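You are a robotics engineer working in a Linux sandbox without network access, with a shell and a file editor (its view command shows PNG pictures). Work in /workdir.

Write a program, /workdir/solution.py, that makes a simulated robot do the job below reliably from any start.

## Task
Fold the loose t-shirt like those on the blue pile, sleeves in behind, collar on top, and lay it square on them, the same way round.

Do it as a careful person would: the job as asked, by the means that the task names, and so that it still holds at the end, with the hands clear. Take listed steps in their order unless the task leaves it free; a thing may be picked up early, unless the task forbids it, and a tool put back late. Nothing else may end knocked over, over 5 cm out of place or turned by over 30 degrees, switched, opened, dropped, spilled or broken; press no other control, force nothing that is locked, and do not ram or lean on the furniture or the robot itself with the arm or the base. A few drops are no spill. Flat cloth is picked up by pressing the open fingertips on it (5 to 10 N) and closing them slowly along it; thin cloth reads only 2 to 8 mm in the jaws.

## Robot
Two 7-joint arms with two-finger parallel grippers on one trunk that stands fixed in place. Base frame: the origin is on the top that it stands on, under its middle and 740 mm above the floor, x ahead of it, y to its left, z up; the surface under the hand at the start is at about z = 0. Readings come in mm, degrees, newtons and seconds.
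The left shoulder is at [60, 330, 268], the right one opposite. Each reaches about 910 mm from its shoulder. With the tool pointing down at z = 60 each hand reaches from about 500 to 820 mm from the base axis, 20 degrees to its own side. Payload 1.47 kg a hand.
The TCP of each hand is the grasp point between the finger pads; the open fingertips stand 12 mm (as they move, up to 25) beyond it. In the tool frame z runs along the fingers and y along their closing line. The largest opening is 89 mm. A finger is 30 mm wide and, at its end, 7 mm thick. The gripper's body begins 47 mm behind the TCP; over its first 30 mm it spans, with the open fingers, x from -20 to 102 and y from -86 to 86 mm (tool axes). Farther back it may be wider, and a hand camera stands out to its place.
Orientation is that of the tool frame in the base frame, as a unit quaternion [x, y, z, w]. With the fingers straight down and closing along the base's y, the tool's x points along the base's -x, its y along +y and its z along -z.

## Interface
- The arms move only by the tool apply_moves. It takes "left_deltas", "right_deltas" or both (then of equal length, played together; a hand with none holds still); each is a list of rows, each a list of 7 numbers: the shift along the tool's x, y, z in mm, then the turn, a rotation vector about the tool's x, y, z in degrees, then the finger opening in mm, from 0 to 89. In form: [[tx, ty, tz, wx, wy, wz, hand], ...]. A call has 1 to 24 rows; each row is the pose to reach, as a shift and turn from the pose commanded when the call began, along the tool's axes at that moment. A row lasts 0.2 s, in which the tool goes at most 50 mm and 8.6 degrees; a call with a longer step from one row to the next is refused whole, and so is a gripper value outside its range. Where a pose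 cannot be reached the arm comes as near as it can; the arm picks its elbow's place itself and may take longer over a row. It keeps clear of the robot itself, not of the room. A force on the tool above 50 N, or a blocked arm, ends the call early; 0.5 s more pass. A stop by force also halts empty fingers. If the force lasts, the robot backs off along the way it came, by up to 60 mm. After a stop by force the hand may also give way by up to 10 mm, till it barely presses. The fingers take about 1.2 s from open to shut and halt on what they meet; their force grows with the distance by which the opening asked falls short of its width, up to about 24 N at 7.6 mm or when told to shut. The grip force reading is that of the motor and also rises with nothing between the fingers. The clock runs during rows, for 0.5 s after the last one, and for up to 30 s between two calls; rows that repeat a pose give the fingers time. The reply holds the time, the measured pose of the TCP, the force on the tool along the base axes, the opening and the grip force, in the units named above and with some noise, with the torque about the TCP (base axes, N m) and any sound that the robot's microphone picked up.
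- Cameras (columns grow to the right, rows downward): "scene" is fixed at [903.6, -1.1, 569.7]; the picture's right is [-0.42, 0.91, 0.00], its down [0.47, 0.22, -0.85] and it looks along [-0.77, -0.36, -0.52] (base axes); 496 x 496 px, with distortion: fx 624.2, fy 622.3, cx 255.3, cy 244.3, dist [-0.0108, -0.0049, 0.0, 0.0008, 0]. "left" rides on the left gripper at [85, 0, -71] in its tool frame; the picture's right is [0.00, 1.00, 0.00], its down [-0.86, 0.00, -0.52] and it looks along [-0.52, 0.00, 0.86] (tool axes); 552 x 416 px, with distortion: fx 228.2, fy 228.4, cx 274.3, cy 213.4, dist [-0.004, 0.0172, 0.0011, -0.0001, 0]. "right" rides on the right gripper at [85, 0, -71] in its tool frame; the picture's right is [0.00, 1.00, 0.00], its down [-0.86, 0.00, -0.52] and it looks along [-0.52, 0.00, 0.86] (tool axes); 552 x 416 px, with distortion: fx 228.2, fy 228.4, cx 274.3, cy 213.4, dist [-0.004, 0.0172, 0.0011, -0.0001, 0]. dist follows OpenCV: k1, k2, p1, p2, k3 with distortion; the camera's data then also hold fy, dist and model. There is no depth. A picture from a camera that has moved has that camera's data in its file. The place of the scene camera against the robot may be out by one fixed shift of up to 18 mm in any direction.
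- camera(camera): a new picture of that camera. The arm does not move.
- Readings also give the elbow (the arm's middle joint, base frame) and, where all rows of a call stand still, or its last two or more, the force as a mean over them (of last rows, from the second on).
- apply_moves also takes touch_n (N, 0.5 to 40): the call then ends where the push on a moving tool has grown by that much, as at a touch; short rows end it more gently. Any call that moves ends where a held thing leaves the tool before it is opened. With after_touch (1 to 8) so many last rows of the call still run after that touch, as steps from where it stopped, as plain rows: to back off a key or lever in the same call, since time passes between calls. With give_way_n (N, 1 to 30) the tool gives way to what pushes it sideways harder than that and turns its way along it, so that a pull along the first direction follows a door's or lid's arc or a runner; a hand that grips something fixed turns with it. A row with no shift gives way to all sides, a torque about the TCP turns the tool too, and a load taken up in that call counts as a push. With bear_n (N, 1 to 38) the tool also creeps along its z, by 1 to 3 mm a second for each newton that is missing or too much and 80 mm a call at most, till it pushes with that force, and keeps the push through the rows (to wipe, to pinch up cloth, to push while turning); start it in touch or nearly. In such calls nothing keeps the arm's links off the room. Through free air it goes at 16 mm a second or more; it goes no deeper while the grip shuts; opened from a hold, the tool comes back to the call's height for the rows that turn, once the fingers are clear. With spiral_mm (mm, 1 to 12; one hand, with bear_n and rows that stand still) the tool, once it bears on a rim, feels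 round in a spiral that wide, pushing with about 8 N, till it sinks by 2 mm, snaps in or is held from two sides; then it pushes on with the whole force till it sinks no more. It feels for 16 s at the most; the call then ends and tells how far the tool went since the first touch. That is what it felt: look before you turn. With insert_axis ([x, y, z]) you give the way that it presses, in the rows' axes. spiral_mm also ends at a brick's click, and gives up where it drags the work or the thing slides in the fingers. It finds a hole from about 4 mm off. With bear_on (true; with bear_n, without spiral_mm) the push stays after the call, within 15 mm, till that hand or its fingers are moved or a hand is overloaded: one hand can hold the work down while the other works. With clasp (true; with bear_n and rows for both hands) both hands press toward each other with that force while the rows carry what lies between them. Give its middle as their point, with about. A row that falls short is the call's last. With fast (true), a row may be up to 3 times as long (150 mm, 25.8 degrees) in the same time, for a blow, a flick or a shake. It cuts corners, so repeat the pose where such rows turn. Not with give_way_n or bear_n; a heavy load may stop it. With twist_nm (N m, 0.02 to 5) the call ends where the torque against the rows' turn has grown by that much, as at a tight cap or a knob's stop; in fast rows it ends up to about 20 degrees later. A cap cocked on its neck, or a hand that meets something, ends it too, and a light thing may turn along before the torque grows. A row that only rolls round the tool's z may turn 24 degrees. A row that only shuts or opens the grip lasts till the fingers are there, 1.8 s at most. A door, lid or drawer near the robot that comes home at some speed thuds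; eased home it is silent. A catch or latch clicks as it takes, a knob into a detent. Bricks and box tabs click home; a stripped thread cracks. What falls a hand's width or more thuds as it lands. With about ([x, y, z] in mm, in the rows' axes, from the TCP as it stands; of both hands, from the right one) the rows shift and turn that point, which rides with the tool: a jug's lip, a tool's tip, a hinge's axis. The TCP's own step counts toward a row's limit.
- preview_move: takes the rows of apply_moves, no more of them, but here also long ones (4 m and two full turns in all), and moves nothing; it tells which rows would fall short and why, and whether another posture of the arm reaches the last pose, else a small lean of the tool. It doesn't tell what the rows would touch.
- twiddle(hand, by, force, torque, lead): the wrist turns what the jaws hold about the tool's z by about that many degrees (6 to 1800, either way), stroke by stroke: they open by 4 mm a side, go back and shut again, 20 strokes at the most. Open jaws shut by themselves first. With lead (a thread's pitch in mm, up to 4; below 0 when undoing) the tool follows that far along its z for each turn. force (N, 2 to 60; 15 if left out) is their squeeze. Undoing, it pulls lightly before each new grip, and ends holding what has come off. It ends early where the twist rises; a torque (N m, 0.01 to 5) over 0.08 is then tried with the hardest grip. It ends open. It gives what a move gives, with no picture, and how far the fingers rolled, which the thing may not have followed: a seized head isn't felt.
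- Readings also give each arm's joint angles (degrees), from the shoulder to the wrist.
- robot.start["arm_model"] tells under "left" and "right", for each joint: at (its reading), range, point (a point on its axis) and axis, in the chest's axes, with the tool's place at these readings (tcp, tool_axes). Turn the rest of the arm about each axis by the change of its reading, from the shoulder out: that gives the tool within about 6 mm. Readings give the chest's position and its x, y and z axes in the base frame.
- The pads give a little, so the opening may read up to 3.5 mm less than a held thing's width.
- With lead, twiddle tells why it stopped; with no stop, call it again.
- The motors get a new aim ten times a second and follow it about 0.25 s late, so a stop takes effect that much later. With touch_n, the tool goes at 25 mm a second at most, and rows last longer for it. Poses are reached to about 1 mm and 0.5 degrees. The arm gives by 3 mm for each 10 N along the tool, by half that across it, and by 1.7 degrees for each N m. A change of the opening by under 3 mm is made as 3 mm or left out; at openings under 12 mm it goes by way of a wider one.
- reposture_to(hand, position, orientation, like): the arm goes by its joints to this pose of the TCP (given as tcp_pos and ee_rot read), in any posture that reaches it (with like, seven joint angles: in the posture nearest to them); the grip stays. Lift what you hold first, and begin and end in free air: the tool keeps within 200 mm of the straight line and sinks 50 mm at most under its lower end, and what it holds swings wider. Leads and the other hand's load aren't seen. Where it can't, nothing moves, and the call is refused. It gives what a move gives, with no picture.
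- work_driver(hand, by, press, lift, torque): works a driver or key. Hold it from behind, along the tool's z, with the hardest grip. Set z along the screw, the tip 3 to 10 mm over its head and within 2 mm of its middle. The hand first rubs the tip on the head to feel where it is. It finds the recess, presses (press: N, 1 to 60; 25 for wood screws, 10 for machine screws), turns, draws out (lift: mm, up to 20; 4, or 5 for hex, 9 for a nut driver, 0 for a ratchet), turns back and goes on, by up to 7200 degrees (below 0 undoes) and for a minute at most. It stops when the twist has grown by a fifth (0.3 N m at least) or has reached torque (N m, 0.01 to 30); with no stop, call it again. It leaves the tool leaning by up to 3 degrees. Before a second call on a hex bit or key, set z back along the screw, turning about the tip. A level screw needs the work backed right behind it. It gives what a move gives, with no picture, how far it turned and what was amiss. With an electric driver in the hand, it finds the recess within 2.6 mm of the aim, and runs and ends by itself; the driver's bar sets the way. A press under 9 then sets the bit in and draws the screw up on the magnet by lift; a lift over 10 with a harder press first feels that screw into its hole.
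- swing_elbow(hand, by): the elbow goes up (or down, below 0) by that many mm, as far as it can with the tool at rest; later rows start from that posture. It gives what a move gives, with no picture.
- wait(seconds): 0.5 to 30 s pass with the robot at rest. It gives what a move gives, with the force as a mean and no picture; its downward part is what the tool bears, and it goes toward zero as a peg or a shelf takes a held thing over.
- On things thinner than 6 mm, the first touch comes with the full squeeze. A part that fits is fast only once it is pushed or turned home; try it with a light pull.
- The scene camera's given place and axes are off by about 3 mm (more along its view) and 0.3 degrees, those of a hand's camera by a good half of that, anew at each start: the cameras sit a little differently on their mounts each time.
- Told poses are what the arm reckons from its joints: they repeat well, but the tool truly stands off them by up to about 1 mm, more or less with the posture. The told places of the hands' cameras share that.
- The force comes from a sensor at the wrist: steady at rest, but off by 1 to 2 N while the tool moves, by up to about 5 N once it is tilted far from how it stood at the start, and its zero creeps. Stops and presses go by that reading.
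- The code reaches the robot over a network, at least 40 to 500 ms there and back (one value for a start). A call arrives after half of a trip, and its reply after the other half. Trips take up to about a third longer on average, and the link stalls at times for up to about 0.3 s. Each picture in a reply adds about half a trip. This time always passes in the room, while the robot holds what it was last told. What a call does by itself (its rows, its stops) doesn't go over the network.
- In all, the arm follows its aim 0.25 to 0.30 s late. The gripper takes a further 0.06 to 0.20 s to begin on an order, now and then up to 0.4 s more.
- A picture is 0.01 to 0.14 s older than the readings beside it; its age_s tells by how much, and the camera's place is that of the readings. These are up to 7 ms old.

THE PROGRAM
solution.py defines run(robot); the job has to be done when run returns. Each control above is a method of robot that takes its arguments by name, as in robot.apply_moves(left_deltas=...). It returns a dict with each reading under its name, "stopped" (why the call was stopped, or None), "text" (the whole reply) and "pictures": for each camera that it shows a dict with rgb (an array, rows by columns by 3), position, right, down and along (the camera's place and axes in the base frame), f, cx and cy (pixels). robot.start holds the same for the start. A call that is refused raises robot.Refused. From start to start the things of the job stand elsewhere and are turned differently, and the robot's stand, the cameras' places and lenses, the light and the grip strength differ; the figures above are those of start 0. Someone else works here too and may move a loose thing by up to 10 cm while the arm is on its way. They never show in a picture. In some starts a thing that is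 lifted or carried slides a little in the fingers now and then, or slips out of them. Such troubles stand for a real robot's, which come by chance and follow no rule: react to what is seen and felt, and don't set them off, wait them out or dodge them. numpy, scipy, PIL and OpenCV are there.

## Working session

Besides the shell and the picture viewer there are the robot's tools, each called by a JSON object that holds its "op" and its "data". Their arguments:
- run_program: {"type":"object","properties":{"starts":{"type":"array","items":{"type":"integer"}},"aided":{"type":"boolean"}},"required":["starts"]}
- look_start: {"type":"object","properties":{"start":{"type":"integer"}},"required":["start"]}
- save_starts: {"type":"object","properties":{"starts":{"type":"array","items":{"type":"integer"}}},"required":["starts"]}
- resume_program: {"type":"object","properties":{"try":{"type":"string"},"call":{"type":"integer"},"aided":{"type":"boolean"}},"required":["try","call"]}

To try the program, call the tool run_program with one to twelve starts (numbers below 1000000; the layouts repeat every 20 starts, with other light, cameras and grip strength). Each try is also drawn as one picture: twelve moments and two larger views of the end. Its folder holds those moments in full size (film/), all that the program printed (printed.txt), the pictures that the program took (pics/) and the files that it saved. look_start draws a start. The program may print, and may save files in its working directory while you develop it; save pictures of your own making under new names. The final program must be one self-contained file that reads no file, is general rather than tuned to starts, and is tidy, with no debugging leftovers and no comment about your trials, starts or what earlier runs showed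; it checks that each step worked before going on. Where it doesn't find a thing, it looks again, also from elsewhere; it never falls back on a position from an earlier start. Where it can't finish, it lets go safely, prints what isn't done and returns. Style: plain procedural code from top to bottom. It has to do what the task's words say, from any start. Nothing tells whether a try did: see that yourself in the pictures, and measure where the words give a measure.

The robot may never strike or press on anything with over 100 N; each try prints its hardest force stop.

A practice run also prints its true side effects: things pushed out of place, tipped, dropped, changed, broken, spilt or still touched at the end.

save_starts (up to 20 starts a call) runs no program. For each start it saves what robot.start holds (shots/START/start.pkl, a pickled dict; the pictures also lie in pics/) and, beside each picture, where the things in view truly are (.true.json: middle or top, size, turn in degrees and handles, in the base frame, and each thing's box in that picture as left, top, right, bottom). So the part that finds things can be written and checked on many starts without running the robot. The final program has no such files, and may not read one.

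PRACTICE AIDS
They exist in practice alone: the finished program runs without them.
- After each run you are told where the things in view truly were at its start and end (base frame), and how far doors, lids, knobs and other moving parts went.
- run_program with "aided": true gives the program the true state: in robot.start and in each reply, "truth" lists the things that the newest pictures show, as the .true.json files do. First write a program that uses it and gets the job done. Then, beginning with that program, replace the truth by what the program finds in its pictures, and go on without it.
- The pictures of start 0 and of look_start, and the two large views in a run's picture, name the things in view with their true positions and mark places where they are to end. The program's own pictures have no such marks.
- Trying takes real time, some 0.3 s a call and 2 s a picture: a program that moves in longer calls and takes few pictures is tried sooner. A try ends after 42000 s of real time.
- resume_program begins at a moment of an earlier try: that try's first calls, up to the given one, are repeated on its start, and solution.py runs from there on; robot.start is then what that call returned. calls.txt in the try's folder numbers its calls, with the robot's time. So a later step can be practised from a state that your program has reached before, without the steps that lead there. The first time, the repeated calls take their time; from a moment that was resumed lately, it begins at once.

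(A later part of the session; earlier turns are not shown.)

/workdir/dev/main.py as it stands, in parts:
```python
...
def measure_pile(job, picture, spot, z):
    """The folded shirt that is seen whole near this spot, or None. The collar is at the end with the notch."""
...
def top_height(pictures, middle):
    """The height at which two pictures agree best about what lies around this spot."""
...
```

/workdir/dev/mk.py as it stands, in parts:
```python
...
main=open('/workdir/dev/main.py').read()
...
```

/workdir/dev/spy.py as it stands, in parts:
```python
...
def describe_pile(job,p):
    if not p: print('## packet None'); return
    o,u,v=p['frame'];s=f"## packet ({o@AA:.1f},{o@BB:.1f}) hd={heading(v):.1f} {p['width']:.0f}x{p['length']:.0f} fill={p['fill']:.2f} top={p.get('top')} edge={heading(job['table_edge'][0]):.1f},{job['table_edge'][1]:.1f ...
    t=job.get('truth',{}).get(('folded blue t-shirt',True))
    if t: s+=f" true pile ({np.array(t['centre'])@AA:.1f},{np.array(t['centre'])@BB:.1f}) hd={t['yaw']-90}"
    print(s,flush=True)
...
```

```bash
cd /workdir && sed -n 330,863p solution.py
```

```text
    origin, _, along = shirt["frame"]
    middle = to_frame(shirt["frame"], centroid(shirt["outline"]))
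    guesses = [[*origin[:2], heading(along)]]
    for angle in heading(along) + np.arange(-40, 41, 10):
        guesses.append([*(centroid(outline) - from_frame(make_frame(np.zeros(3), angle), middle))[:2], angle])
    fits = [least_squares(misfit, guess, loss="cauchy", f_scale=3.0, x_scale=[1, 1, 0.25], max_nfev=40) for guess in guesses]
    best = min(fits, key=lambda fit: (abs(fit.x[2] - heading(along)) > 55, fit.cost)).x
    return make_frame(best, best[2]), np.median(misfit(best))


def look_at_shirt(robot, job, unchanged, z=5.0):
    """Renew the shirt's outline and frame; unchanged(across, along) tells which parts have kept their shape."""
    shirt = job["shirt"]
    spot = view_spot(shirt["frame"])
    for shift in ([0, 0, 0], [0, 0, 0], [70, 0, 0], [0, 70, 0]):
        picture = look_down(robot, job, spot + shift)
        patches = cloth_patches(job, picture, spot, z)
        if not patches:
            continue
        outline = min(patches, key=lambda patch: np.linalg.norm(centroid(patch) - centroid(shirt["outline"])))
        frame, misfit = fit_frame(shirt, outline, unchanged)
        in_view = np.linalg.norm(view_spot(frame) - spot) < 45
        spot = view_spot(frame)
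        if misfit < 5 and in_view:
            shirt.update(frame=frame, outline=outline)
            return
    raise Trouble("the shirt is no longer recognised")


def measure_packet(outline, near):
    """The frame (in the middle, heading about near), width, length and fill of the rectangle around an outline."""
    middle, _, angle = cv2.minAreaRect(outline[:, :2].astype(np.float32))
    frame = make_frame(middle, nearest_turn(angle, near, 90))
    local = to_frame(frame, outline)
    places = np.linspace(-0.3, 0.3, 7) * np.ptp(local[:, 1])
    slope = np.polyfit(places, [span_at(local, place).mean() for place in places], 1)[0]
    frame = make_frame(middle, heading(frame[2]) - np.degrees(slope))
    local = to_frame(frame, outline)
    sides = np.median([span_at(local, place) for place in places], axis=0)
    ends = np.array([local[:, 1].min(), local[:, 1].max()])
    frame = make_frame(from_frame(frame, [sides.mean(), ends.mean()]), heading(frame[2]))
    return {"frame": frame, "outline": outline, "width": np.ptp(sides), "length": np.ptp(ends),
            "fill": area(outline) / np.ptp(sides) / np.ptp(ends)}


def measure_pile(job, picture, spot, z):
    """The folded shirt that is seen whole near this spot, or None. The collar is at the end with the notch."""
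    for outline in sorted(cloth_patches(job, picture, spot, z), key=lambda patch: np.linalg.norm(centroid(patch) - spot)):
        _, size, angle = cv2.minAreaRect(outline[:, :2].astype(np.float32))
        if not 140 < min(size) < max(size) < 320 or area(outline) < 0.8 * size[0] * size[1]:
            continue
        angle += 90 * (size[1] > size[0])
        pile = measure_packet(outline, angle)
        local = to_frame(pile["frame"], outline)
        centre_line = local[np.abs(local[:, 0]) < 15, 1]
        if centre_line.min() + centre_line.max() < 0:
            pile = measure_packet(outline, angle + 180)
        return {**pile, "top": z}
    return None


def top_height(pictures, middle):
    """The height at which two pictures agree best about what lies around this spot."""
    def agreement(z):
        views = [colours_at(picture, level_grid(middle, 75, z, step=1.5))[..., 0] for picture in pictures]
        views = [cv2.GaussianBlur(view, (0, 0), 1) - cv2.GaussianBlur(view, (0, 0), 6) for view in views]
        return np.corrcoef(views[0].ravel(), views[1].ravel())[0, 1]

    return float(max(range(5, 130), key=agreement))


def look_at_pile(robot, job, spot, back=50):
    """A picture from over the pile, with the wrist kept well away from the arm's base."""
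    _, across, ahead = make_frame(spot, WORK_HEADING)
    tip = flat(spot) - 25 * across + back * ahead + 290 * UP
    take_posture(robot, job, "right", (tip, WORK_HEADING + 90, 20 * across - 12 * ahead, 89), 0)
    return take_picture(robot, "right")


def survey_pile(robot, job, spot):
    """The pile near this spot, measured from two places, or None."""
    pictures = [look_at_pile(robot, job, spot, back) for back in (160, 45)]
    pile = measure_pile(job, pictures[1], spot, top_height(pictures, spot))
    return pile


def find_pile(robot, job):
    """Look around between the arms for the pile."""
    for bearing, distance in ((60, 300), (63, 400), (35, 300), (85, 320)):
        spot = ARM_BASE["right"] + distance * direction(bearing)
        glimpse = measure_pile(job, look_at_pile(robot, job, spot), spot, 30)
        job["pile"] = glimpse and survey_pile(robot, job, glimpse["frame"][0])
        if job["pile"]:
            return
    raise Trouble("the pile was not found")


def edge_offset(job, picture, edge, normal, z):
    """How far beyond this point the cloth really ends. A mishap if it doesn't lie as it was last seen."""
    steps = np.arange(-30.0, 30.0, 0.5)
    points = flat(edge) + z * UP + steps[None, :, None] * normal + np.arange(-8, 9, 2)[:, None, None] * np.cross(UP, normal)
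    offset = np.median(is_blue(colours_at(picture, points)).sum(axis=1)) * 0.5 - 30
    grid = level_grid(edge, 80, z)
    outline = (job["shirt"]["outline"] - grid[0, 0])[:, :2].astype(np.int32)
    covered = cv2.fillPoly(np.zeros(grid.shape[:2], np.uint8), [outline], 1)
    bare = is_pale(colours_at(picture, grid)) & ~grown(covered == 0, 12)
    if abs(offset) > 18 or bare.sum() > 300:
        raise Mishap("the shirt has moved")
    return offset


# ---------------------------------------------------------------- handling cloth

def pinch(robot, job, hand, edge, normal, yaw, bite=32.0, thickness=4.0, overlap=1.0, scoop=0.0, adjust=10.0):
    """Take hold of an edge. The inner finger pins the cloth while the outer one, lower by the scoop angle, gathers it."""
    centre, lean = flat(edge) - normal * (overlap + bite / 2), -scoop * normal
    move(robot, job, hand, [(centre + (thickness + 45) * UP, yaw, lean, bite)])
    offset = edge_offset(job, take_picture(robot, hand), edge, normal, thickness / 2)
    centre = centre + normal * np.clip(offset, -adjust, adjust)
    move(robot, job, hand, [(centre + (thickness + 5) * UP, yaw, lean, bite)], pace=25)
    if np.linalg.norm(pose_now(job, hand)[0] - centre - (thickness + 5) * UP) > 12:
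        raise Mishap(f"the {hand} hand does not reach the edge")
    move(robot, job, hand, [(centre - 6 * UP, yaw, lean, bite)], pace=5, touch_n=4)
    tip = pose_now(job, hand)[0]
    inward = np.sin(np.radians(scoop)) * UP - np.cos(np.radians(scoop)) * normal
    openings = np.linspace(bite, 0, int(bite / 5) + 1)
    stops = [(tip + inward * (bite - max(opening, 4)) / 2, yaw, lean, opening) for opening in openings]
    move(robot, job, hand, stops, bear_n=7)
    job["holding"].append(hand)
    check_grip(job)


def arc(start, goal, height, count):
    """The stops of a swing that turns the held edge over, from one (fingertip, yaw, lean) to another."""
    stops = []
    for part in np.arange(1, count + 1) / count:
        eased = (part + (1 - np.cos(np.pi * part)) / 2) / 2
        tip = start[0] + eased * (goal[0] - start[0]) + height * np.sin(np.pi * part) * UP
        stops.append((tip, start[1] + part * (goal[1] - start[1]), start[2] + part * (goal[2] - start[2]), 0))
    return stops


def let_go(robot, job, way, smooth):
    """Open with the lower finger at rest; then either wipe the edge down the way it points, or draw back from it."""
    paths = {}
    for hand in job["holding"]:
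        tip, yaw, lean = pose_now(job, hand)
        _, closing, fingers = tool_rotation(yaw, lean).as_matrix().T
        opened, splay = tip - 15 * closing * np.sign(closing @ way), lean - (lean @ way) * way
        paths[hand] = [((tip + opened) / 2, yaw, lean, 15), (opened, yaw, lean, 30)]
        if smooth:
            wipe = [tip + ahead * way + z * UP for ahead, z in ((36, 7), (40, -5), (40, -5), (40, 60))]
            paths[hand] += [(tip + 6 * way + 7 * UP, yaw, splay + (lean - splay) / 4, 30),
                            *[(place, yaw, splay, 30) for place in wipe]]
        else:
            clear = opened - 44 * fingers + 6 * way
            paths[hand] += [(clear + 22 * fingers, yaw, lean, 30), (clear, yaw, lean, 30),
                            (clear + 75 * UP, yaw, (lean + splay) / 2, 30)]
    job["holding"] = []
    move_hands(robot, job, paths, pace=16)


def fold_edge(robot, job, edge, normal, bite, goal, way, lean, height):
    """Pinch an edge with the right hand and turn it over onto the goal, where it points this way."""
    yaw = nearest_turn(heading(normal) + 90, WORK_HEADING + 180, 180)
    pinch(robot, job, "right", edge, normal, yaw, bite)
    start = pose_now(job, "right")
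    tip = flat(goal) - (bite - 2) * way + height * UP
    span = np.linalg.norm(flat(tip - start[0]))
    end = (tip, nearest_turn(heading(way) + 90, yaw, 180), -lean * way)
    move(robot, job, "right", arc(start, end, max(30.0, 0.35 * span), int(max(8, span / 16))))
    let_go(robot, job, way, smooth=True)


def press(robot, job, hand, frame, spots):
    """Pat the cloth flat with the fingertips at each spot (across, along, height to aim at), which takes about 10 N."""
    yaw, pat = heading(frame[2]) + 90, []
    for across, along, z in spots:
        spot = from_frame(frame, [across, along], z)
        if min(reach(arm, spot) for arm in SIDE) < NEAREST:
            continue
        move(robot, job, hand, [*pat, (spot + 50 * UP, yaw, UPRIGHT, 44)])
        arrived = np.linalg.norm(pose_now(job, hand)[0] - spot - 50 * UP) < 6
        pat = [(spot + lift * UP, yaw, UPRIGHT, 44) for lift in (10, 0, 0, 36, 50)] if arrived else []
    if pat:
        move(robot, job, hand, pat)


def slide_shirt(robot, job, spot, target):
    """Bear on this spot of the shirt with the spread fingertips and slide it until its frame is the target."""
    shirt = job["shirt"]
    start, goal = from_frame(shirt["frame"], spot), from_frame(target, spot)
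    yaw = nearest_turn(heading(shirt["frame"][2]), WORK_HEADING + 180, 180)
    goal_yaw = yaw + nearest_turn(heading(target[2]) - heading(shirt["frame"][2]), 0, 360)
    move(robot, job, "right", [(start + (height - SPREAD_RISE) * UP, yaw, UPRIGHT, 89) for height in (60, 15)])
    move(robot, job, "right", [(start - (6 + SPREAD_RISE) * UP, yaw, UPRIGHT, 89)], pace=5, touch_n=3)
    goal = goal + pose_now(job, "right")[0][2] * UP
    beyond = goal + 0.07 * flat(goal - start)    # the ends lag behind, and coming back straightens the cloth
    move(robot, job, "right", [(place, goal_yaw, UPRIGHT, 89) for place in (beyond, beyond, goal)], pace=16, bear_n=4)
    move(robot, job, "right", [(goal + 60 * UP, goal_yaw, UPRIGHT, 89)])
    shirt.update(frame=target, outline=from_frame(target, to_frame(shirt["frame"], shirt["outline"])))


def find_corners(thing, depth, inset):
    """Where each hand takes the near end of a shirt or packet, in its frame: this far in from its sides at this depth."""
    local = to_frame(thing["frame"], thing["outline"])
    places = span_at(local, local[:, 1].min() + depth) + [inset, -inset]
    return {hand: np.array([place, local[np.abs(local[:, 0] - place) < 10, 1].min() + 1])
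            for hand, place in zip(SIDE, places)}


def pinch_corners(robot, job, frame, corners, **grip):
    """Take two corners at the near end, right hand first. Gives half the distance between them."""
    _, across, along = frame
    yaw = heading(along) + 90
    take_posture(robot, job, "right", (from_frame(frame, corners["right"] + [0, 100], 160), yaw, UPRIGHT, 89), -28)
    pinch(robot, job, "right", from_frame(frame, corners["right"]), -along, yaw, **grip)
    tip = pose_now(job, "right")[0]
    above = from_frame(frame, corners["left"] + [-20, 100], 130)
    move_hands(robot, job, {"right": [(tip + 7 * UP, yaw, -10 * across, 0), (tip + 9 * UP, yaw, -28 * across, 0)],
                            "left": [((pose_now(job, "left")[0] + above) / 2, yaw, UPRIGHT, 40), (above, yaw, UPRIGHT, 40)]})
    pinch(robot, job, "left", from_frame(frame, corners["left"]), -along, yaw, **grip)
    return (corners["right"][0] - corners["left"][0]) / 2


def side_by_side(frame, half, along, z, lean):
    """A stop for each hand on a line across the frame, leaning back along it, the wrists apart and off the left base."""
    wrist = from_frame(frame, [-half, along + 220 * np.sin(np.radians(lean))])
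    dodge = np.clip((270 - reach("left", wrist)) / 3.5, 0, 18) * min(lean / 40, 1)
    splay = {"left": 7 - dodge, "right": 16 + dodge}
    yaw = nearest_turn(heading(frame[2]) + 90, 135, 360)
    return {hand: (from_frame(frame, [side * half, along], z), yaw, -lean * frame[2] - side * splay[hand] * frame[1], 0)
            for hand, side in SIDE.items()}


def carry(robot, job, stops, pace):
    move_hands(robot, job, {hand: [stop[hand] for stop in stops] for hand in SIDE}, pace=pace)


# ---------------------------------------------------------------- the steps of the job

def plan_fold(shirt, side, crease):
    """What to turn over next on this side, as (edge, its normal, bite, goal, the way it points there, lean), or None."""
    origin, across, along = shirt["frame"]
    frame = origin, side * across, along
    local = to_frame(frame, shirt["outline"])
    grip = local[local[:, 0].argmax()]
    if grip[0] < crease + 16:
        return None
    if grip[0] > shirt["half"] + 40:
        sleeve = local[(local[:, 0] > shirt["half"] + 15) & (local[:, 1] > 0.4 * shirt["length"])]
        upper, lower = sleeve[(sleeve @ [1, 0.15]).argmax()], sleeve[(sleeve @ [0.3, -1]).argmax()]
        grip, normal = lower + 0.35 * (upper - lower), [upper[1] - lower[1] + 1, lower[0] - upper[0]]
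        bite, goal, way, lean = 32, [2 * crease - grip[0], grip[1] + 17], [-1, -0.4], 35
    elif grip[0] > crease + 28 and grip[1] < 0.3 * shirt["length"]:
        grip = local[(local @ [1, -0.25]).argmax()]
        normal = grip - local[np.linalg.norm(local - grip, axis=1) < 28].mean(axis=0)
        bite, goal, way, lean = 26, [2 * (crease - 8) - shirt["half"], 6], [-1, -1], 22
    else:
        normal, bite, goal, way, lean = [1, 0], 32, [2 * crease - grip[0] - 12, grip[1]], [-1, 0], 22
    normal, way = (unit(from_frame(frame, vector) - origin) for vector in (normal, way))
    lean = lean if side < 0 else max(lean - 25, 0)    # leaning away from its base, the wrist would flip
    return from_frame(frame, grip), normal, bite, from_frame(frame, goal), way, lean


def fold_side(robot, job, side):
    """Fold in the sleeve, then the hem's corner and whatever else is outside the crease; slide the shirt to reach them."""
    shirt, crease = job["shirt"], job["pile"]["width"] / 2 + 9 + 3 * side
    for _ in range(2 * TRIES):
        plan = plan_fold(shirt, side, crease)
        if plan is None:
            return
        origin, _, along = shirt["frame"]
        distance = reach("right", plan[0])
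        try:
            if NEAREST < distance < FARTHEST:
                on_sleeve = side < 0 and to_frame(shirt["frame"], plan[0])[1] > 0.45 * shirt["length"]
                fold_edge(robot, job, *plan, height=19 if on_sleeve else 14)
            else:
                shift = (np.clip(distance, NEAREST + 20, FARTHEST - 20) - distance) * unit(plan[0] - ARM_BASE["right"])
                slide_shirt(robot, job, [0, 0.45 * shirt["length"]], make_frame(origin + shift, heading(along)))
        except Mishap as mishap:
            print("Looking again:", mishap)
            rise(robot, job)
        look_at_shirt(robot, job, lambda across, along: side * across < 60)
    raise Trouble("a side would not stay folded in")


def make_strip(robot, job):
    """Fold both sides in and press their creases and the sleeves."""
    shirt = job["shirt"]
    fold_side(robot, job, 1)
    fold_side(robot, job, -1)
    local = to_frame(shirt["frame"], shirt["outline"])
    places = shirt["length"] * np.array([0.18, 0.41, 0.64, 0.86])
    spots = [*[(span_at(local, place)[1] - 12, place, -3) for place in places],
             *[(0, shirt["length"] * part, 2) for part in (0.75, 0.63)],
             *[(span_at(local, place)[0] + 12, place, -3) for place in places[::-1]]]
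    press(robot, job, "right", shirt["frame"], spots)
    look_at_shirt(robot, job, lambda across, along: along > 0)


def hem_corners(shirt):
    return find_corners(shirt, depth=30, inset=24)


def work_site(job, left_grip):
    """The frame for the strip: the hem within both hands' reach, the whole of it on the table and clear of the pile."""
    length, (normal, limit) = job["shirt"]["length"], job["table_edge"]
    strip = np.array([[across, along] for across in (-100, 100) for along in np.linspace(0, length - 20, 12)])
    pile = cKDTree(job["pile"]["outline"])

    def margin(frame):
        grip, points = from_frame(frame, left_grip), from_frame(frame, strip)
        return min(FARTHEST - reach("left", grip), reach("right", grip) - 165, limit + 9 - (points @ normal).max(),
                   (pile.query(points)[0].min() - 15) / 2) - 2 * abs(heading(frame[2]) - WORK_HEADING + 2)

    sites = [make_frame(ARM_BASE["right"] + [x, y, 0], angle) for x in range(180, 280, 5) for y in range(-140, -40, 5)
             for angle in WORK_HEADING + np.arange(-22, 1, 5)]
    return max(sites, key=margin)


def bring_within_reach(robot, job):
    shirt = job["shirt"]
    for _ in range(TRIES):
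        left_grip, ends = hem_corners(shirt)["left"] + [0, 16], [[0, 0], [0, shirt["length"]]]
        site = work_site(job, left_grip)
        misses = np.linalg.norm(from_frame(shirt["frame"], ends) - from_frame(site, ends), axis=1)
        if (misses < [18, 35]).all() and reach("left", from_frame(shirt["frame"], left_grip)) < FARTHEST:
            return
        along = 0.5 * shirt["length"]
        slide_shirt(robot, job, [span_at(to_frame(shirt["frame"], shirt["outline"]), along).mean(), along], site)
        look_at_shirt(robot, job, lambda across, along: along < 0.9 * shirt["length"])
    raise Trouble("the shirt could not be slid within reach of both hands")


def turn_hem_over(robot, job):
    shirt = job["shirt"]
    frame = shirt["frame"]
    _, across, along = frame
    local = to_frame(frame, shirt["outline"])
    half = pinch_corners(robot, job, frame, hem_corners(shirt), thickness=6)
    middle = np.mean([span_at(local, part * shirt["length"]).mean() for part in (0.75, 0.82, 0.88)])
    end = min(2 * (shirt["length"] - job["pile"]["length"]), shirt["length"] - 26)
    starts, paths = {hand: pose_now(job, hand) for hand in SIDE}, {}
    for hand, splay in (("left", 15), ("right", np.clip(92 - 1.2 * half, 8, 32))):    # keeps the wrists apart
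        tip, yaw, _ = starts[hand]
        goal = from_frame(frame, [middle + SIDE[hand] * half, end - to_frame(frame, tip)[1]], 19)
        paths[hand] = arc(starts[hand], (goal, yaw, -25 * along - SIDE[hand] * splay * across), 150, 24)
    onward = True
    try:
        move_hands(robot, job, paths)
    except Mishap as mishap:
        if len(job["holding"]) != 1:
            raise
        held = job["holding"][0]
        done = np.argmin([np.linalg.norm(stop[0] - pose_now(job, held)[0]) for stop in paths[held]])
        onward = done > 4    # a corner that is lost early falls back to where it lay
        print(f"Going {'on' if onward else 'back'} with one hand:", mishap)
        for hand, (tip, yaw, lean) in starts.items():
            rest = paths[hand][done:] if onward else [*paths[hand][done::-1], (tip + 6 * UP - 5 * along, yaw, lean, 0)]
            paths[hand] = [(place + (hand != held) * 45 * UP, *stance) for place, *stance in rest]
        move_hands(robot, job, paths)
    let_go(robot, job, along if onward else -along, smooth=onward)


def fold_in_half(robot, job):
    """Fold the hem up to the collar, press the packet, and check it against the pile."""
    shirt = job["shirt"]
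    for _ in range(TRIES):
        bring_within_reach(robot, job)
        try:
            turn_hem_over(robot, job)
        except Mishap as mishap:
            print("Looking again:", mishap)
            rise(robot, job)
        park(robot, job, "left")
        look_at_shirt(robot, job, lambda across, along: along > 0.6 * shirt["length"], z=10)
        if to_frame(shirt["frame"], shirt["outline"])[:, 1].min() > 0.2 * shirt["length"]:
            return
        fold_side(robot, job, 1)
        fold_side(robot, job, -1)
    raise Trouble("the hem could not be folded up")


def press_packet(robot, job):
    shirt, pile = job["shirt"], job["pile"]
    packet = measure_packet(shirt["outline"], heading(shirt["frame"][2]))
    if max(abs(packet[size] - pile[size]) for size in ("width", "length")) > 40 or packet["fill"] < 0.8:
        raise Trouble("the fold came out crooked")
    edge, fold = packet["width"] / 2 - 12, 35 - packet["length"] / 2
    spots = [*[(edge, fold + along, 0) for along in (125, 70, 0)], *[(across, fold, 0) for across in (40, 0, -40)],
             *[(-edge, fold + along, 0) for along in (0, 70, 125)], *[(across, fold + 95, 4) for across in (-35, 35)]]
    press(robot, job, "right", packet["frame"], spots)
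    look_at_shirt(robot, job, lambda across, along: along > 0, z=10)


def lift_packet(robot, job, high):
    """Take the packet by its fold and lift it until it hangs. Gives half the distance between the hands."""
    packet = measure_packet(job["shirt"]["outline"], heading(job["shirt"]["frame"][2]))
    frame = packet["frame"]
    half = pinch_corners(robot, job, frame, find_corners(packet, depth=45, inset=28),
                         bite=40, thickness=14, overlap=-1, scoop=12, adjust=0)
    job["home"] = make_frame((pose_now(job, "left")[0] + pose_now(job, "right")[0]) / 2, heading(frame[2])), half
    ascent = [(10, 80, 0), (35, 190, 5), (35, high, 5)]
    carry(robot, job, [side_by_side(job["home"][0], half, along, z, lean) for along, z, lean in ascent], 22)
    return half


def measure_sway(robot, job, half, high):
    """How far to the right of its fold the packet's lower end hangs, by its right corner."""
    across, along = np.meshgrid(np.arange(30.0, 150.0), np.arange(-25.0, 100.0))
    points = from_frame(job["home"][0], np.dstack([across, along]), high - 165)
    corner = 30 + (is_blue(colours_at(take_picture(robot, "right"), points)).sum(axis=0) > 3).sum()
    sway = corner - half - 27
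    if abs(sway) > 45:
        raise Mishap("the packet hangs crooked")
    return 0.8 * (sway - np.clip(sway, -4, 4))    # some of it is the cloth curling


def check_pile(robot, job, half, high):
    """Carry the packet to before the pile, where the hands' cameras see whether that still lies where it did."""
    for shift in (0, 0, 70, -60):
        frame, top = job["pile"]["frame"], job["pile"]["top"]
        carry(robot, job, [side_by_side(frame, half, 230 + shift, high, 5)], 30)
        seen = (measure_pile(job, take_picture(robot, "right"), frame[0], top)
                or measure_pile(job, take_picture(robot, "left"), frame[0], top))
        if seen:
            slant = 5 * seen["frame"][2]    # seen from here, the face of the fold adds to the outline
            seen = make_frame(seen["frame"][0] - slant, heading(seen["frame"][2]))
            if np.linalg.norm(seen[0] - frame[0]) < 9 and abs(heading(seen[2]) - heading(frame[2])) < 3:
                return
            job["pile"]["frame"] = seen
    raise Trouble("the pile is no longer in sight")


def set_down(robot, job):
    """Let go of the cloth; a packet that hangs from the hands is first laid down, clear of the table's edge."""
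    if job["holding"] and job["home"]:
        (frame, half), high = job["home"], pose_now(job, job["holding"][0])[0][2]
        descent = [(95, high)] if high > 200 else []
        descent += [(along, z) for along, z in ((95, 200), (45, 130), (-10, 65)) if z < high]
        job["holding"] = []
        carry(robot, job, [side_by_side(frame, half, along, z, 0) for along, z in (*descent, (-55, 22))], 22)
    job["home"] = None
    rise(robot, job)


def bring_over_pile(robot, job):
    """Hang the packet over the pile's collar. Gives the stops that lay it down, away from the collar."""
    top, length = job["pile"]["top"], job["pile"]["length"]
    high, collar, fold = top + length + 22, -length / 2, length / 2
    half = lift_packet(robot, job, high)
    sway = measure_sway(robot, job, half, high)
    check_pile(robot, job, half, high)
    frame = job["pile"]["frame"]
    frame = make_frame(from_frame(frame, [-2 - sway / 2, 6]), heading(frame[2]) + 2.5 - np.degrees(sway / 200))
    lean = 55 - np.clip((reach("right", from_frame(frame, [half, fold + 180])) - 630) / 3, 0, 20)
    carry(robot, job, [side_by_side(frame, half, collar + 50, high, lean - 3),
                       side_by_side(frame, half, collar, high - 10, lean)], 30)
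    descent = [(collar, 194), (collar + 36, 154), (0, 94), (fold - 61, 52), (fold - 36, 20)]
    return [side_by_side(frame, half, along, top + z, lean) for along, z in descent]


def lay_on_pile(robot, job):
    for _ in range(TRIES):
        try:
            stops = bring_over_pile(robot, job)
            break
        except Mishap as mishap:
            print("Looking again:", mishap)
            set_down(robot, job)
            park(robot, job, "left")
            look_at_shirt(robot, job, lambda across, along: along > 0, z=10)
    else:
        raise Trouble("the packet could not be carried to the pile")
    job["home"] = None
    try:
        carry(robot, job, stops, 15)
    except Mishap as mishap:
        if len(job["holding"]) != 1:
            raise
        print("Going on with one hand:", mishap)
        z = pose_now(job, "right")[0][2]
        carry(robot, job, [stop for stop in stops[:-1] if stop["right"][0][2] < z] + stops[-1:], 15)
    let_go(robot, job, job["pile"]["frame"][2], smooth=False)
    rise(robot, job)


def smooth_pile(robot, job):
    pile = job["pile"]
    fold, top = pile["length"] / 2 - 35, pile["top"] + 10
    spots = [*[(across, fold, top) for across in (62, 0, -62)], *[(across, fold - 65, top + 1) for across in (-62, 0, 62)],
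             *[(across, fold - 125, top + 4) for across in (62, 0, -62)]]
    park(robot, job, "right")
    press(robot, job, "left", pile["frame"], spots)
    park(robot, job, "left")


def inspect_pile(robot, job):
    """The pile must have grown in height, but not in outline."""
    before = job["pile"]
    after = survey_pile(robot, job, before["frame"][0])
    if not after or after["top"] < before["top"] + 8:
        raise Trouble("the shirt is not seen on the pile")
    extent = np.abs(to_frame(before["frame"], after["outline"])).max(axis=0)
    overhang = max(extent[0] - before["width"] / 2, extent[1] - before["length"] / 2)
    if overhang > 25 or after["frame"][2] @ before["frame"][2] < 0.98:
        raise Trouble(f"the shirt lies askew on the pile, {overhang:.0f} mm over its edge")
    print(f"Done: the shirt lies folded on the pile, at most {max(overhang, 0):.0f} mm over its edges.")


def get_ready(robot, job):
    park(robot, job, "left")
    find_shirt(robot, job)
    find_pile(robot, job)
    look_at_shirt(robot, job, lambda across, along: along > 0)


def run(robot):
    job = {"reply": robot.start, "holding": [], "home": None}
    steps = [(get_ready, "finding the shirt and the pile"), (make_strip, "folding the sides in"),
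             (fold_in_half, "folding it in half"), (press_packet, "pressing it"),
             (lay_on_pile, "laying it on the pile"), (smooth_pile, "smoothing it"), (inspect_pile, "the last check")]
    for number, (step, _) in enumerate(steps):
        try:
            step(robot, job)
        except (Trouble, Mishap, robot.Refused) as trouble:
            print(f"Stopped: {trouble}. Not done: {', '.join(name for _, name in steps[number:])}.")
            try:
                set_down(robot, job)
            except (Mishap, robot.Refused) as mishap:
                print("The hands could not be drawn clear:", mishap)
            return
```

```bash
cd /workdir && grep -n -A6 "^def survey_pile" dev/main.py; cat dev/mk.py; python3 -m pyflakes solution.py 2>&1 | head; cat dev/tr.py; cat dev/sum.sh
```

```text
416:def survey_pile(robot, job, spot):
417-    """The pile near this spot, measured from two places, or None."""
418-    pictures = [look_at_pile(robot, job, spot, back) for back in (160, 45)]
419-    pile = measure_pile(job, pictures[1], spot, top_height(pictures, spot))
420-    describe_pile(job, pile)  #DEV
421-    return pile
422-
"""mk.py [final | eN.py t:state.pkl ...] -> solution.py"""
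import sys,base64,zlib,re
main=open('/workdir/dev/main.py').read()
if sys.argv[1:]==['final']:
    out=''.join(l for l in main.splitlines(True) if '#DEV' not in l)
else:
    out=main+open('/workdir/dev/spy.py').read()
    if sys.argv[1:]:
        st=[(float(a.split(':')[0]),base64.b64encode(zlib.compress(open(a.split(':')[1],'rb').read())).decode()) for a in sys.argv[2:]]
        out+=f'\nSTATES={st!r}\n'+open('/workdir/dev/'+sys.argv[1]).read()
open('/workdir/solution.py','w').write(out)
python3.13: No module named pyflakes
"""stdin: lines 'start cx cy  h1x h1y h2x h2y  nx ny nz  px py turn' -> in the pile's frame"""
import sys,numpy as np
for l in sys.stdin:
    v=[float(x) for x in l.split()]
    if not v: continue
    h=np.radians(v[-1]-90);al=np.array([np.cos(h),np.sin(h)]);ac=np.array([al[1],-al[0]]);p=np.array(v[-3:-1])
    f=lambda i:tuple(int(round(x)) for x in ((np.array(v[i:i+2])-p)@ac,(np.array(v[i:i+2])-p)@al))
    print(int(v[0]),'centre',f(1),'hem',f(3),f(5),'neck',f(7),int(v[9]))
for r in /workdir/runs/$1*; do echo "== $(basename $r)"; grep -E "${2:-^## (packet|TRUE)|poor|Looking|REFUSED|short by|left the tool|Stopped|Done|Error}" $r/printed.txt | sed -E 's/edge=[^ ]* //; s/Fz=.*eb=/eb=/; s/out of reach, approached as far as the arm can//' | cut -c1-210; done
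```

```bash
cd /workdir && python3 - <<'E'
p='dev/main.py';s=open(p).read()
s=s.replace("""    pile = measure_pile(job, pictures[1], spot, top_height(pictures, spot))
    describe_pile(job, pile)  #DEV
    return pile
""","""    describe_pile(job, measure_pile(job, pictures[1], spot, top_height(pictures, spot)))  #DEV
    return measure_pile(job, pictures[1], spot, top_height(pictures, spot))
""")
open(p,'w').write(s)
E
python3 dev/mk.py final && python3 - <<'E'
import ast,re
s=open('/workdir/solution.py').read();t=ast.parse(s)
names=[n.name for n in t.body if isinstance(n,(ast.FunctionDef,ast.ClassDef))]+[x.id for n in t.body if isinstance(n,ast.Assign) for tt in n.targets for x in ast.walk(tt) if isinstance(x,ast.Name)]
print([n for n in names if len(re.findall(r'\b'+n+r'\b',s))<2])
for f in t.body:
    if isinstance(f,ast.FunctionDef):
        st={x.id for x in ast.walk(f) if isinstance(x,ast.Name) and isinstance(x.ctx,ast.Store)}|{a.arg for a in f.args.args}
        ld={x.id for x in ast.walk(f) if isinstance(x,ast.Name) and isinstance(x.ctx,ast.Load)}
        if st-ld-{'_'}: print(f.name,st-ld-{'_'})
E
cp solution.py dev/final_056.py
```

```text
['run']
```

{"op": "run_program", "data": {"starts": [140,146,149,151,152,153], "aided": false}}

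```text
start 140: the program ran to its end; ended at 315 s after 148 calls; force stops 0; side effects: none; picture: runs/056_start140/film.png
truly, at the start (base frame, mm): blue t-shirt middle [471.0, -385.0, 2.0], its own corners (two of the hem, then the upper outer ends) [[465.0, -670.0, 2.0], [198.0, -471.0, 2.0], [337.0, -142.0, 3.0], [741.0, -445.0, 3.0]], the middle of its top edge [592.0, -223.0, 2.0], 100% lying open; folded blue t-shirt middle [166.0, -94.0, 31.0], turned 136.0 degrees; folded blue t-shirt middle [152.0, -97.0, 10.0], turned 134.0 degrees
truly, at the end (base frame, mm): blue t-shirt middle [171.0, -94.0, 54.0], its own corners (two of the hem, then the upper outer ends) [[148.0, -169.0, 51.0], [80.0, -134.0, 52.0], [163.0, -157.0, 61.0], [104.0, -99.0, 68.0]], the middle of its top edge [83.0, -173.0, 43.0], 29% lying open; folded blue t-shirt middle [166.0, -94.0, 31.0], turned 136.0 degrees; folded blue t-shirt middle [152.0, -97.0, 10.0], turned 134.0 degrees
Done: the shirt lies folded on the pile, at most 11 mm over its edges.

start 146: the program ran to its end; ended at 355 s after 150 calls; force stops 0; side effects: none; picture: runs/056_start146/film.png
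truly, at the start (base frame, mm): blue t-shirt middle [476.0, -437.0, 2.0], its own corners (two of the hem, then the upper outer ends) [[360.0, -697.0, 2.0], [192.0, -410.0, 2.0], [448.0, -161.0, 3.0], [703.0, -597.0, 3.0]], the middle of its top edge [651.0, -334.0, 2.0], 100% lying open; folded blue t-shirt middle [220.0, -66.0, 31.0], turned 152.0 degrees; folded blue t-shirt middle [211.0, -75.0, 10.0], turned 149.0 degrees
truly, at the end (base frame, mm): blue t-shirt middle [217.0, -66.0, 53.0], its own corners (two of the hem, then the upper outer ends) [[227.0, -141.0, 48.0], [137.0, -114.0, 46.0], [219.0, -131.0, 53.0], [155.0, -98.0, 59.0]], the middle of its top edge [155.0, -165.0, 26.0], 29% lying open; folded blue t-shirt middle [221.0, -64.0, 31.0], turned 152.0 degrees; folded blue t-shirt middle [211.0, -73.0, 10.0], turned 150.0 degrees
Done: the shirt lies folded on the pile, at most 12 mm over its edges.

start 149: the program ran to its end; ended at 340 s after 158 calls; force stops 0; side effects: none; picture: runs/056_start149/film.png
truly, at the start (base frame, mm): blue t-shirt middle [484.0, -398.0, 2.0], its own corners (two of the hem, then the upper outer ends) [[409.0, -673.0, 2.0], [200.0, -414.0, 2.0], [415.0, -129.0, 3.0], [732.0, -522.0, 3.0]], the middle of its top edge [642.0, -270.0, 2.0], 100% lying open; folded blue t-shirt middle [209.0, -87.0, 31.0], turned 123.0 degrees; folded blue t-shirt middle [194.0, -83.0, 10.0], turned 120.0 degrees
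truly, at the end (base frame, mm): blue t-shirt middle [213.0, -87.0, 53.0], its own corners (two of the hem, then the upper outer ends) [[174.0, -162.0, 51.0], [116.0, -106.0, 50.0], [195.0, -152.0, 62.0], [146.0, -85.0, 60.0]], the middle of its top edge [113.0, -151.0, 42.0], 29% lying open; folded blue t-shirt middle [209.0, -87.0, 31.0], turned 123.0 degrees; folded blue t-shirt middle [194.0, -83.0, 10.0], turned 120.0 degrees
Looking again: the right hand holds no cloth
Done: the shirt lies folded on the pile, at most 11 mm over its edges.

start 151: the program ran to its end; ended at 301 s after 150 calls; force stops 0; side effects: none; picture: runs/056_start151/film.png
truly, at the start (base frame, mm): blue t-shirt middle [443.0, -385.0, 2.0], its own corners (two of the hem, then the upper outer ends) [[415.0, -669.0, 2.0], [165.0, -448.0, 2.0], [330.0, -132.0, 3.0], [708.0, -466.0, 3.0]], the middle of its top edge [578.0, -233.0, 2.0], 100% lying open; folded blue t-shirt middle [222.0, -43.0, 31.0], turned 143.0 degrees; folded blue t-shirt middle [212.0, -52.0, 10.0], turned 141.0 degrees
truly, at the end (base frame, mm): blue t-shirt middle [224.0, -40.0, 52.0], its own corners (two of the hem, then the upper outer ends) [[212.0, -131.0, 51.0], [148.0, -103.0, 53.0], [219.0, -112.0, 60.0], [164.0, -55.0, 56.0]], the middle of its top edge [155.0, -133.0, 42.0], 29% lying open; folded blue t-shirt middle [222.0, -43.0, 31.0], turned 143.0 degrees; folded blue t-shirt middle [212.0, -52.0, 10.0], turned 141.0 degrees
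Done: the shirt lies folded on the pile, at most 12 mm over its edges.

start 152: the program ran to its end; ended at 334 s after 159 calls; force stops 0; side effects: none; picture: runs/056_start152/film.png
truly, at the start (base frame, mm): blue t-shirt middle [469.0, -439.0, 2.0], its own corners (two of the hem, then the upper outer ends) [[390.0, -713.0, 2.0], [184.0, -452.0, 2.0], [402.0, -170.0, 3.0], [715.0, -566.0, 3.0]], the middle of its top edge [628.0, -313.0, 2.0], 100% lying open; folded blue t-shirt middle [244.0, -24.0, 31.0], turned 142.0 degrees; folded blue t-shirt middle [233.0, -33.0, 10.0], turned 140.0 degrees
truly, at the end (base frame, mm): blue t-shirt middle [257.0, -18.0, 53.0], its own corners (two of the hem, then the upper outer ends) [[230.0, -104.0, 45.0], [163.0, -65.0, 51.0], [253.0, -82.0, 58.0], [199.0, -39.0, 55.0]], the middle of its top edge [188.0, -112.0, 43.0], 29% lying open; folded blue t-shirt middle [245.0, -24.0, 31.0], turned 142.0 degrees; folded blue t-shirt middle [233.0, -33.0, 10.0], turned 140.0 degrees
Looking again: the right hand holds no cloth
Done: the shirt lies folded on the pile, at most 14 mm over its edges.

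start 153: the program ran to its end; ended at 314 s after 148 calls; force stops 0; side effects: none; picture: runs/056_start153/film.png
truly, at the start (base frame, mm): blue t-shirt middle [441.0, -434.0, 2.0], its own corners (two of the hem, then the upper outer ends) [[357.0, -707.0, 2.0], [156.0, -441.0, 2.0], [380.0, -164.0, 3.0], [685.0, -566.0, 3.0]], the middle of its top edge [603.0, -311.0, 2.0], 100% lying open; folded blue t-shirt middle [175.0, -93.0, 31.0], turned 134.0 degrees; folded blue t-shirt middle [161.0, -94.0, 10.0], turned 131.0 degrees
truly, at the end (base frame, mm): blue t-shirt middle [179.0, -87.0, 53.0], its own corners (two of the hem, then the upper outer ends) [[148.0, -162.0, 44.0], [88.0, -119.0, 51.0], [166.0, -153.0, 57.0], [110.0, -91.0, 63.0]], the middle of its top edge [86.0, -164.0, 43.0], 30% lying open; folded blue t-shirt middle [175.0, -94.0, 31.0], turned 134.0 degrees; folded blue t-shirt middle [161.0, -94.0, 10.0], turned 131.0 degrees
Done: the shirt lies folded on the pile, at most 16 mm over its edges.
```

```bash
cd /workdir && python3 dev/tr.py <<'E'
140 171 -94 148 -169 80 -134 83 -173 43 166 -94 136
146 217 -66 227 -141 137 -114 155 -165 26 221 -64 152
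149 213 -87 174 -162 116 -106 113 -151 42 209 -87 123
151 224 -40 212 -131 148 -103 155 -133 42 222 -43 143
152 257 -18 230 -104 163 -65 188 -112 43 245 -24 142
153 179 -87 148 -162 88 -119 86 -164 43 175 -94 134
E
python3 dev/w.py 056_140:pR-1 056_146:pR-1 056_149:pR-1 056_151:pR-1 056_152:pR-1 056_153:pR-1 cols=3 2>&1 | tail -3; cat dev/w.py
```

```text
140 centre (4, 3) hem (39, -66) (-34, -89) neck (-5, -114) 43
146 centre (-3, -4) hem (41, -65) (-51, -84) neck (-11, -120) 26
149 centre (2, 3) hem (44, -70) (-35, -88) neck (1, -115) 42
151 centre (0, 4) hem (45, -76) (-23, -92) neck (1, -112) 42
152 centre (6, 12) hem (37, -72) (-39, -83) neck (9, -104) 43
153 centre (-2, 8) hem (30, -67) (-42, -80) neck (-11, -113) 43
"""w.py run:name ... [cols=N] [s=scale]; name prefix t = top view, z = zoomed top view of the shirt area"""
import sys,glob,os,cv2,numpy as np
sys.path.insert(0,os.path.dirname(__file__))
from v import *
def pick(d,n):
    if n[0] in 'RSL':
        return [f for f in sorted(glob.glob(f'{d}/pics/*_'+{'R':'right','S':'scene','L':'left'}[n[0]]+'.png'))][int(n[1:])]
    return sorted(glob.glob(f'{d}/pics/{n}*.png'))[0]
if os.path.exists('dev/v.png'): os.remove('dev/v.png')
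ims=[];cols=3;sc=1;d=None
for a in sys.argv[1:]:
    if a.startswith('cols='): cols=int(a[5:]);continue
    if a.startswith('s='): sc=float(a[2:]);continue
    if ':' in a:
        r,a=a.split(':'); r=r.split('_'); d=sorted(glob.glob(f'runs/{r[0]}*'+(f'start{r[1]}' if len(r)>1 else '')))[0]
    m=a[0] if a[0] in 'tzpf' else ''
    n=a[len(m):]
    if m=='f':
        f=sorted(glob.glob(f'{d}/film/{n}*.png'))[0]; im=cv2.imread(f)[:,:,::-1].copy()
    else:
        f=pick(d,n); p=load(f)
        im={'t':lambda:ttop(p,s=1.7),'z':lambda:ttop(p,a0=320,a1=900,b0=-240,b1=340,s=1.15),'p':lambda:ttop(p,z=55,a0=0,a1=400,b0=-110,b1=290,s=0.8),'':lambda:p['rgb']}[m]()
    if sc!=1: im=cv2.resize(im,None,fx=sc,fy=sc,interpolation=cv2.INTER_AREA)
    im=np.ascontiguousarray((255*(im/255.)**0.8).astype('u1'))
    cv2.putText(im,os.path.basename(d)+' '+os.path.basename(f)[:-4],(5,14),0,0.45,(255,0,0),1); ims.append(im)
mont(ims,min(cols,len(ims)))
```

View /workdir/dev/v.png

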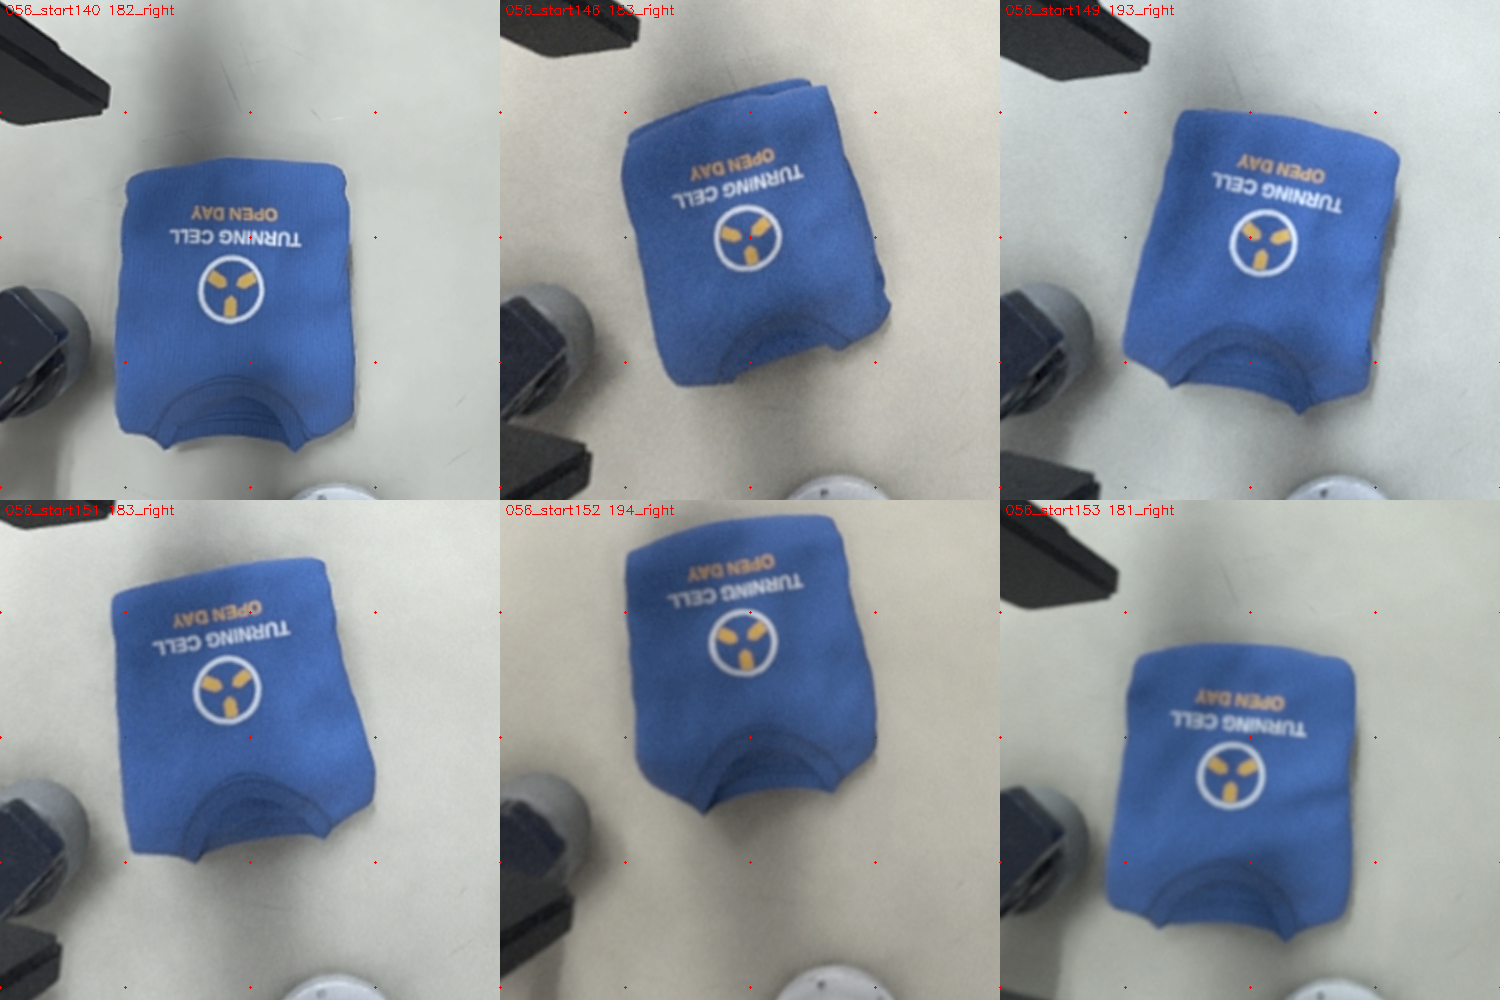

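View /workdir/runs/056_start146/film.png

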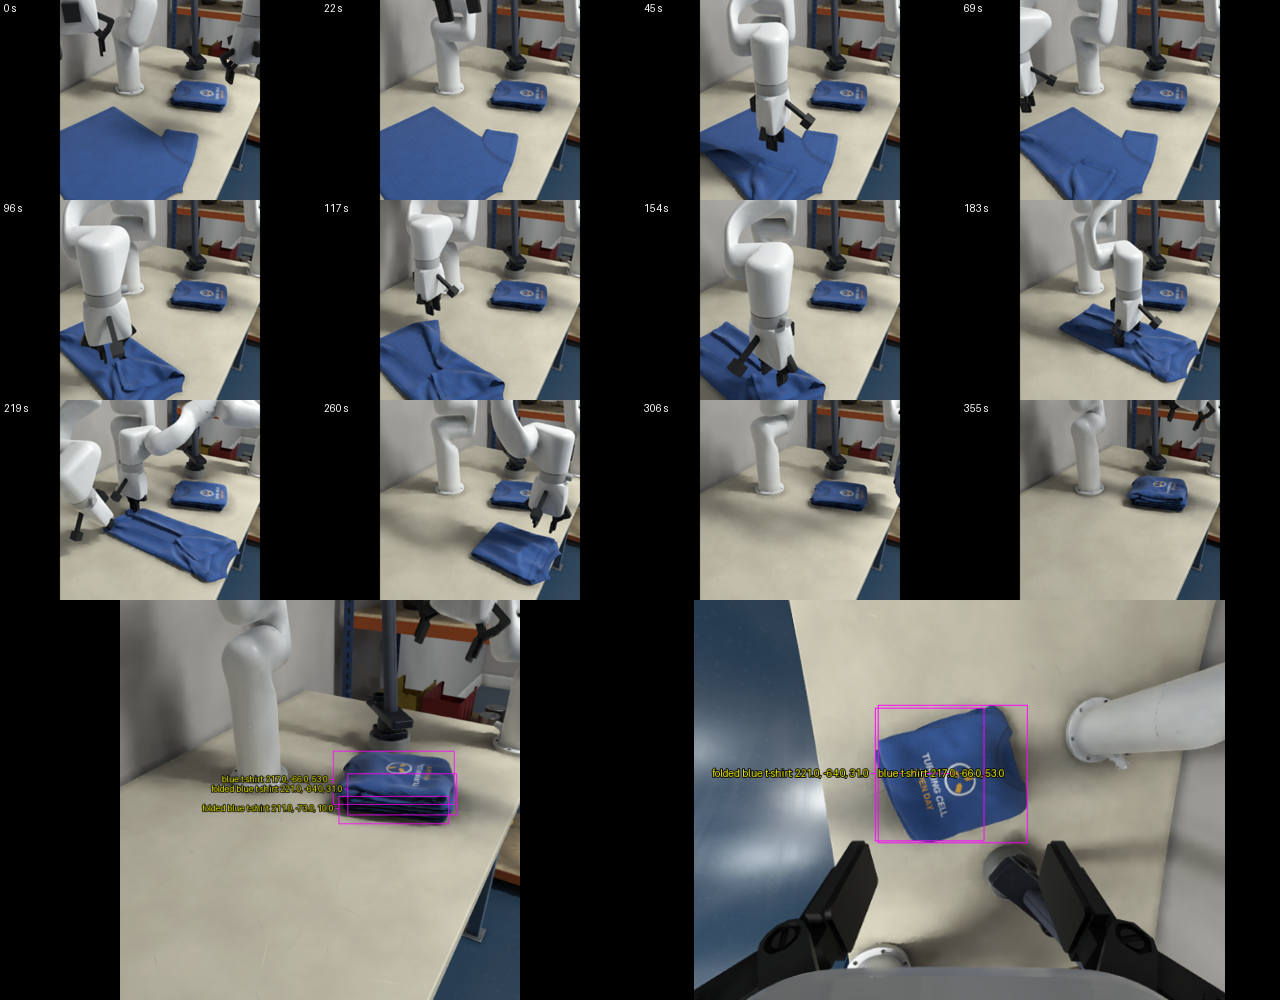

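```bash
cd /workdir && ls runs/056_start146 runs/056_start146/film; tail -45 runs/056_start146/calls.txt | cut -c1-200
```

```text
runs/056_start146:
calls.txt
film
film.png
pics
printed.txt
solution.py

runs/056_start146/film:
00_0s.png
01_22s.png
02_45s.png
03_69s.png
04_96s.png
05_117s.png
06_154s.png
07_183s.png
08_219s.png
09_260s.png
10_306s.png
11_355s.png
106 257.9 s apply_moves
107 260.2 s apply_moves
108 263.2 s apply_moves
109 265.4 s apply_moves
110 267.3 s apply_moves
111 268.7 s apply_moves
112 271.7 s reposture_to
113 272.0 s camera
114 275.3 s reposture_to
115 277.3 s apply_moves
116 277.6 s camera
117 279.1 s apply_moves
118 281.0 s apply_moves
119 284.2 s apply_moves
120 287.6 s apply_moves
121 289.8 s apply_moves
122 290.1 s camera
123 292.4 s apply_moves
124 294.2 s apply_moves
125 297.1 s apply_moves
126 300.7 s apply_moves
127 301.1 s camera
128 305.6 s apply_moves
129 305.9 s camera
130 309.9 s apply_moves
131 315.2 s apply_moves
132 318.2 s apply_moves
133 321.1 s reposture_to
134 323.5 s apply_moves
135 325.3 s apply_moves
136 327.6 s apply_moves
137 329.8 s apply_moves
138 332.2 s apply_moves
139 334.7 s apply_moves
140 337.0 s apply_moves
141 339.2 s apply_moves
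142 341.5 s apply_moves
143 344.0 s apply_moves
144 345.8 s apply_moves
145 347.7 s apply_moves
146 350.0 s reposture_to
147 352.6 s reposture_to
148 352.9 s camera
149 354.7 s reposture_to
150 355.0 s camera
```

```bash
cd /workdir && python3 - <<'E'
import cv2,glob,numpy as np
ims=[]
for s in (140,146,149,151,152,153):
    f=sorted(glob.glob(f'runs/056_start{s}/film/11*.png'))[0]
    im=cv2.imread(f)
    b=(im[...,0].astype(int)-im[...,2])>50
    b[:150]=0;b[:,470:]=0;b[300:]=0
    n,l,st,c=cv2.connectedComponentsWithStats(b.astype('u1'))
    k=1+st[1:,4].argmax();cx,cy=c[k].astype(int)
    x0=int(np.clip(cx-100,0,296));y0=int(np.clip(cy-70,0,356))
    im=cv2.resize(im[y0:y0+140,x0:x0+200],None,fx=2.6,fy=2.6,interpolation=cv2.INTER_CUBIC)
    im=(255*(im/255.)**0.7).astype('u1')
    cv2.putText(im,str(s),(5,20),0,0.6,(0,0,255),2);ims.append(im)
cv2.imwrite('dev/v.png',np.vstack([np.hstack(ims[:3]),np.hstack(ims[3:])]))
E
```

```text
(no output)
```

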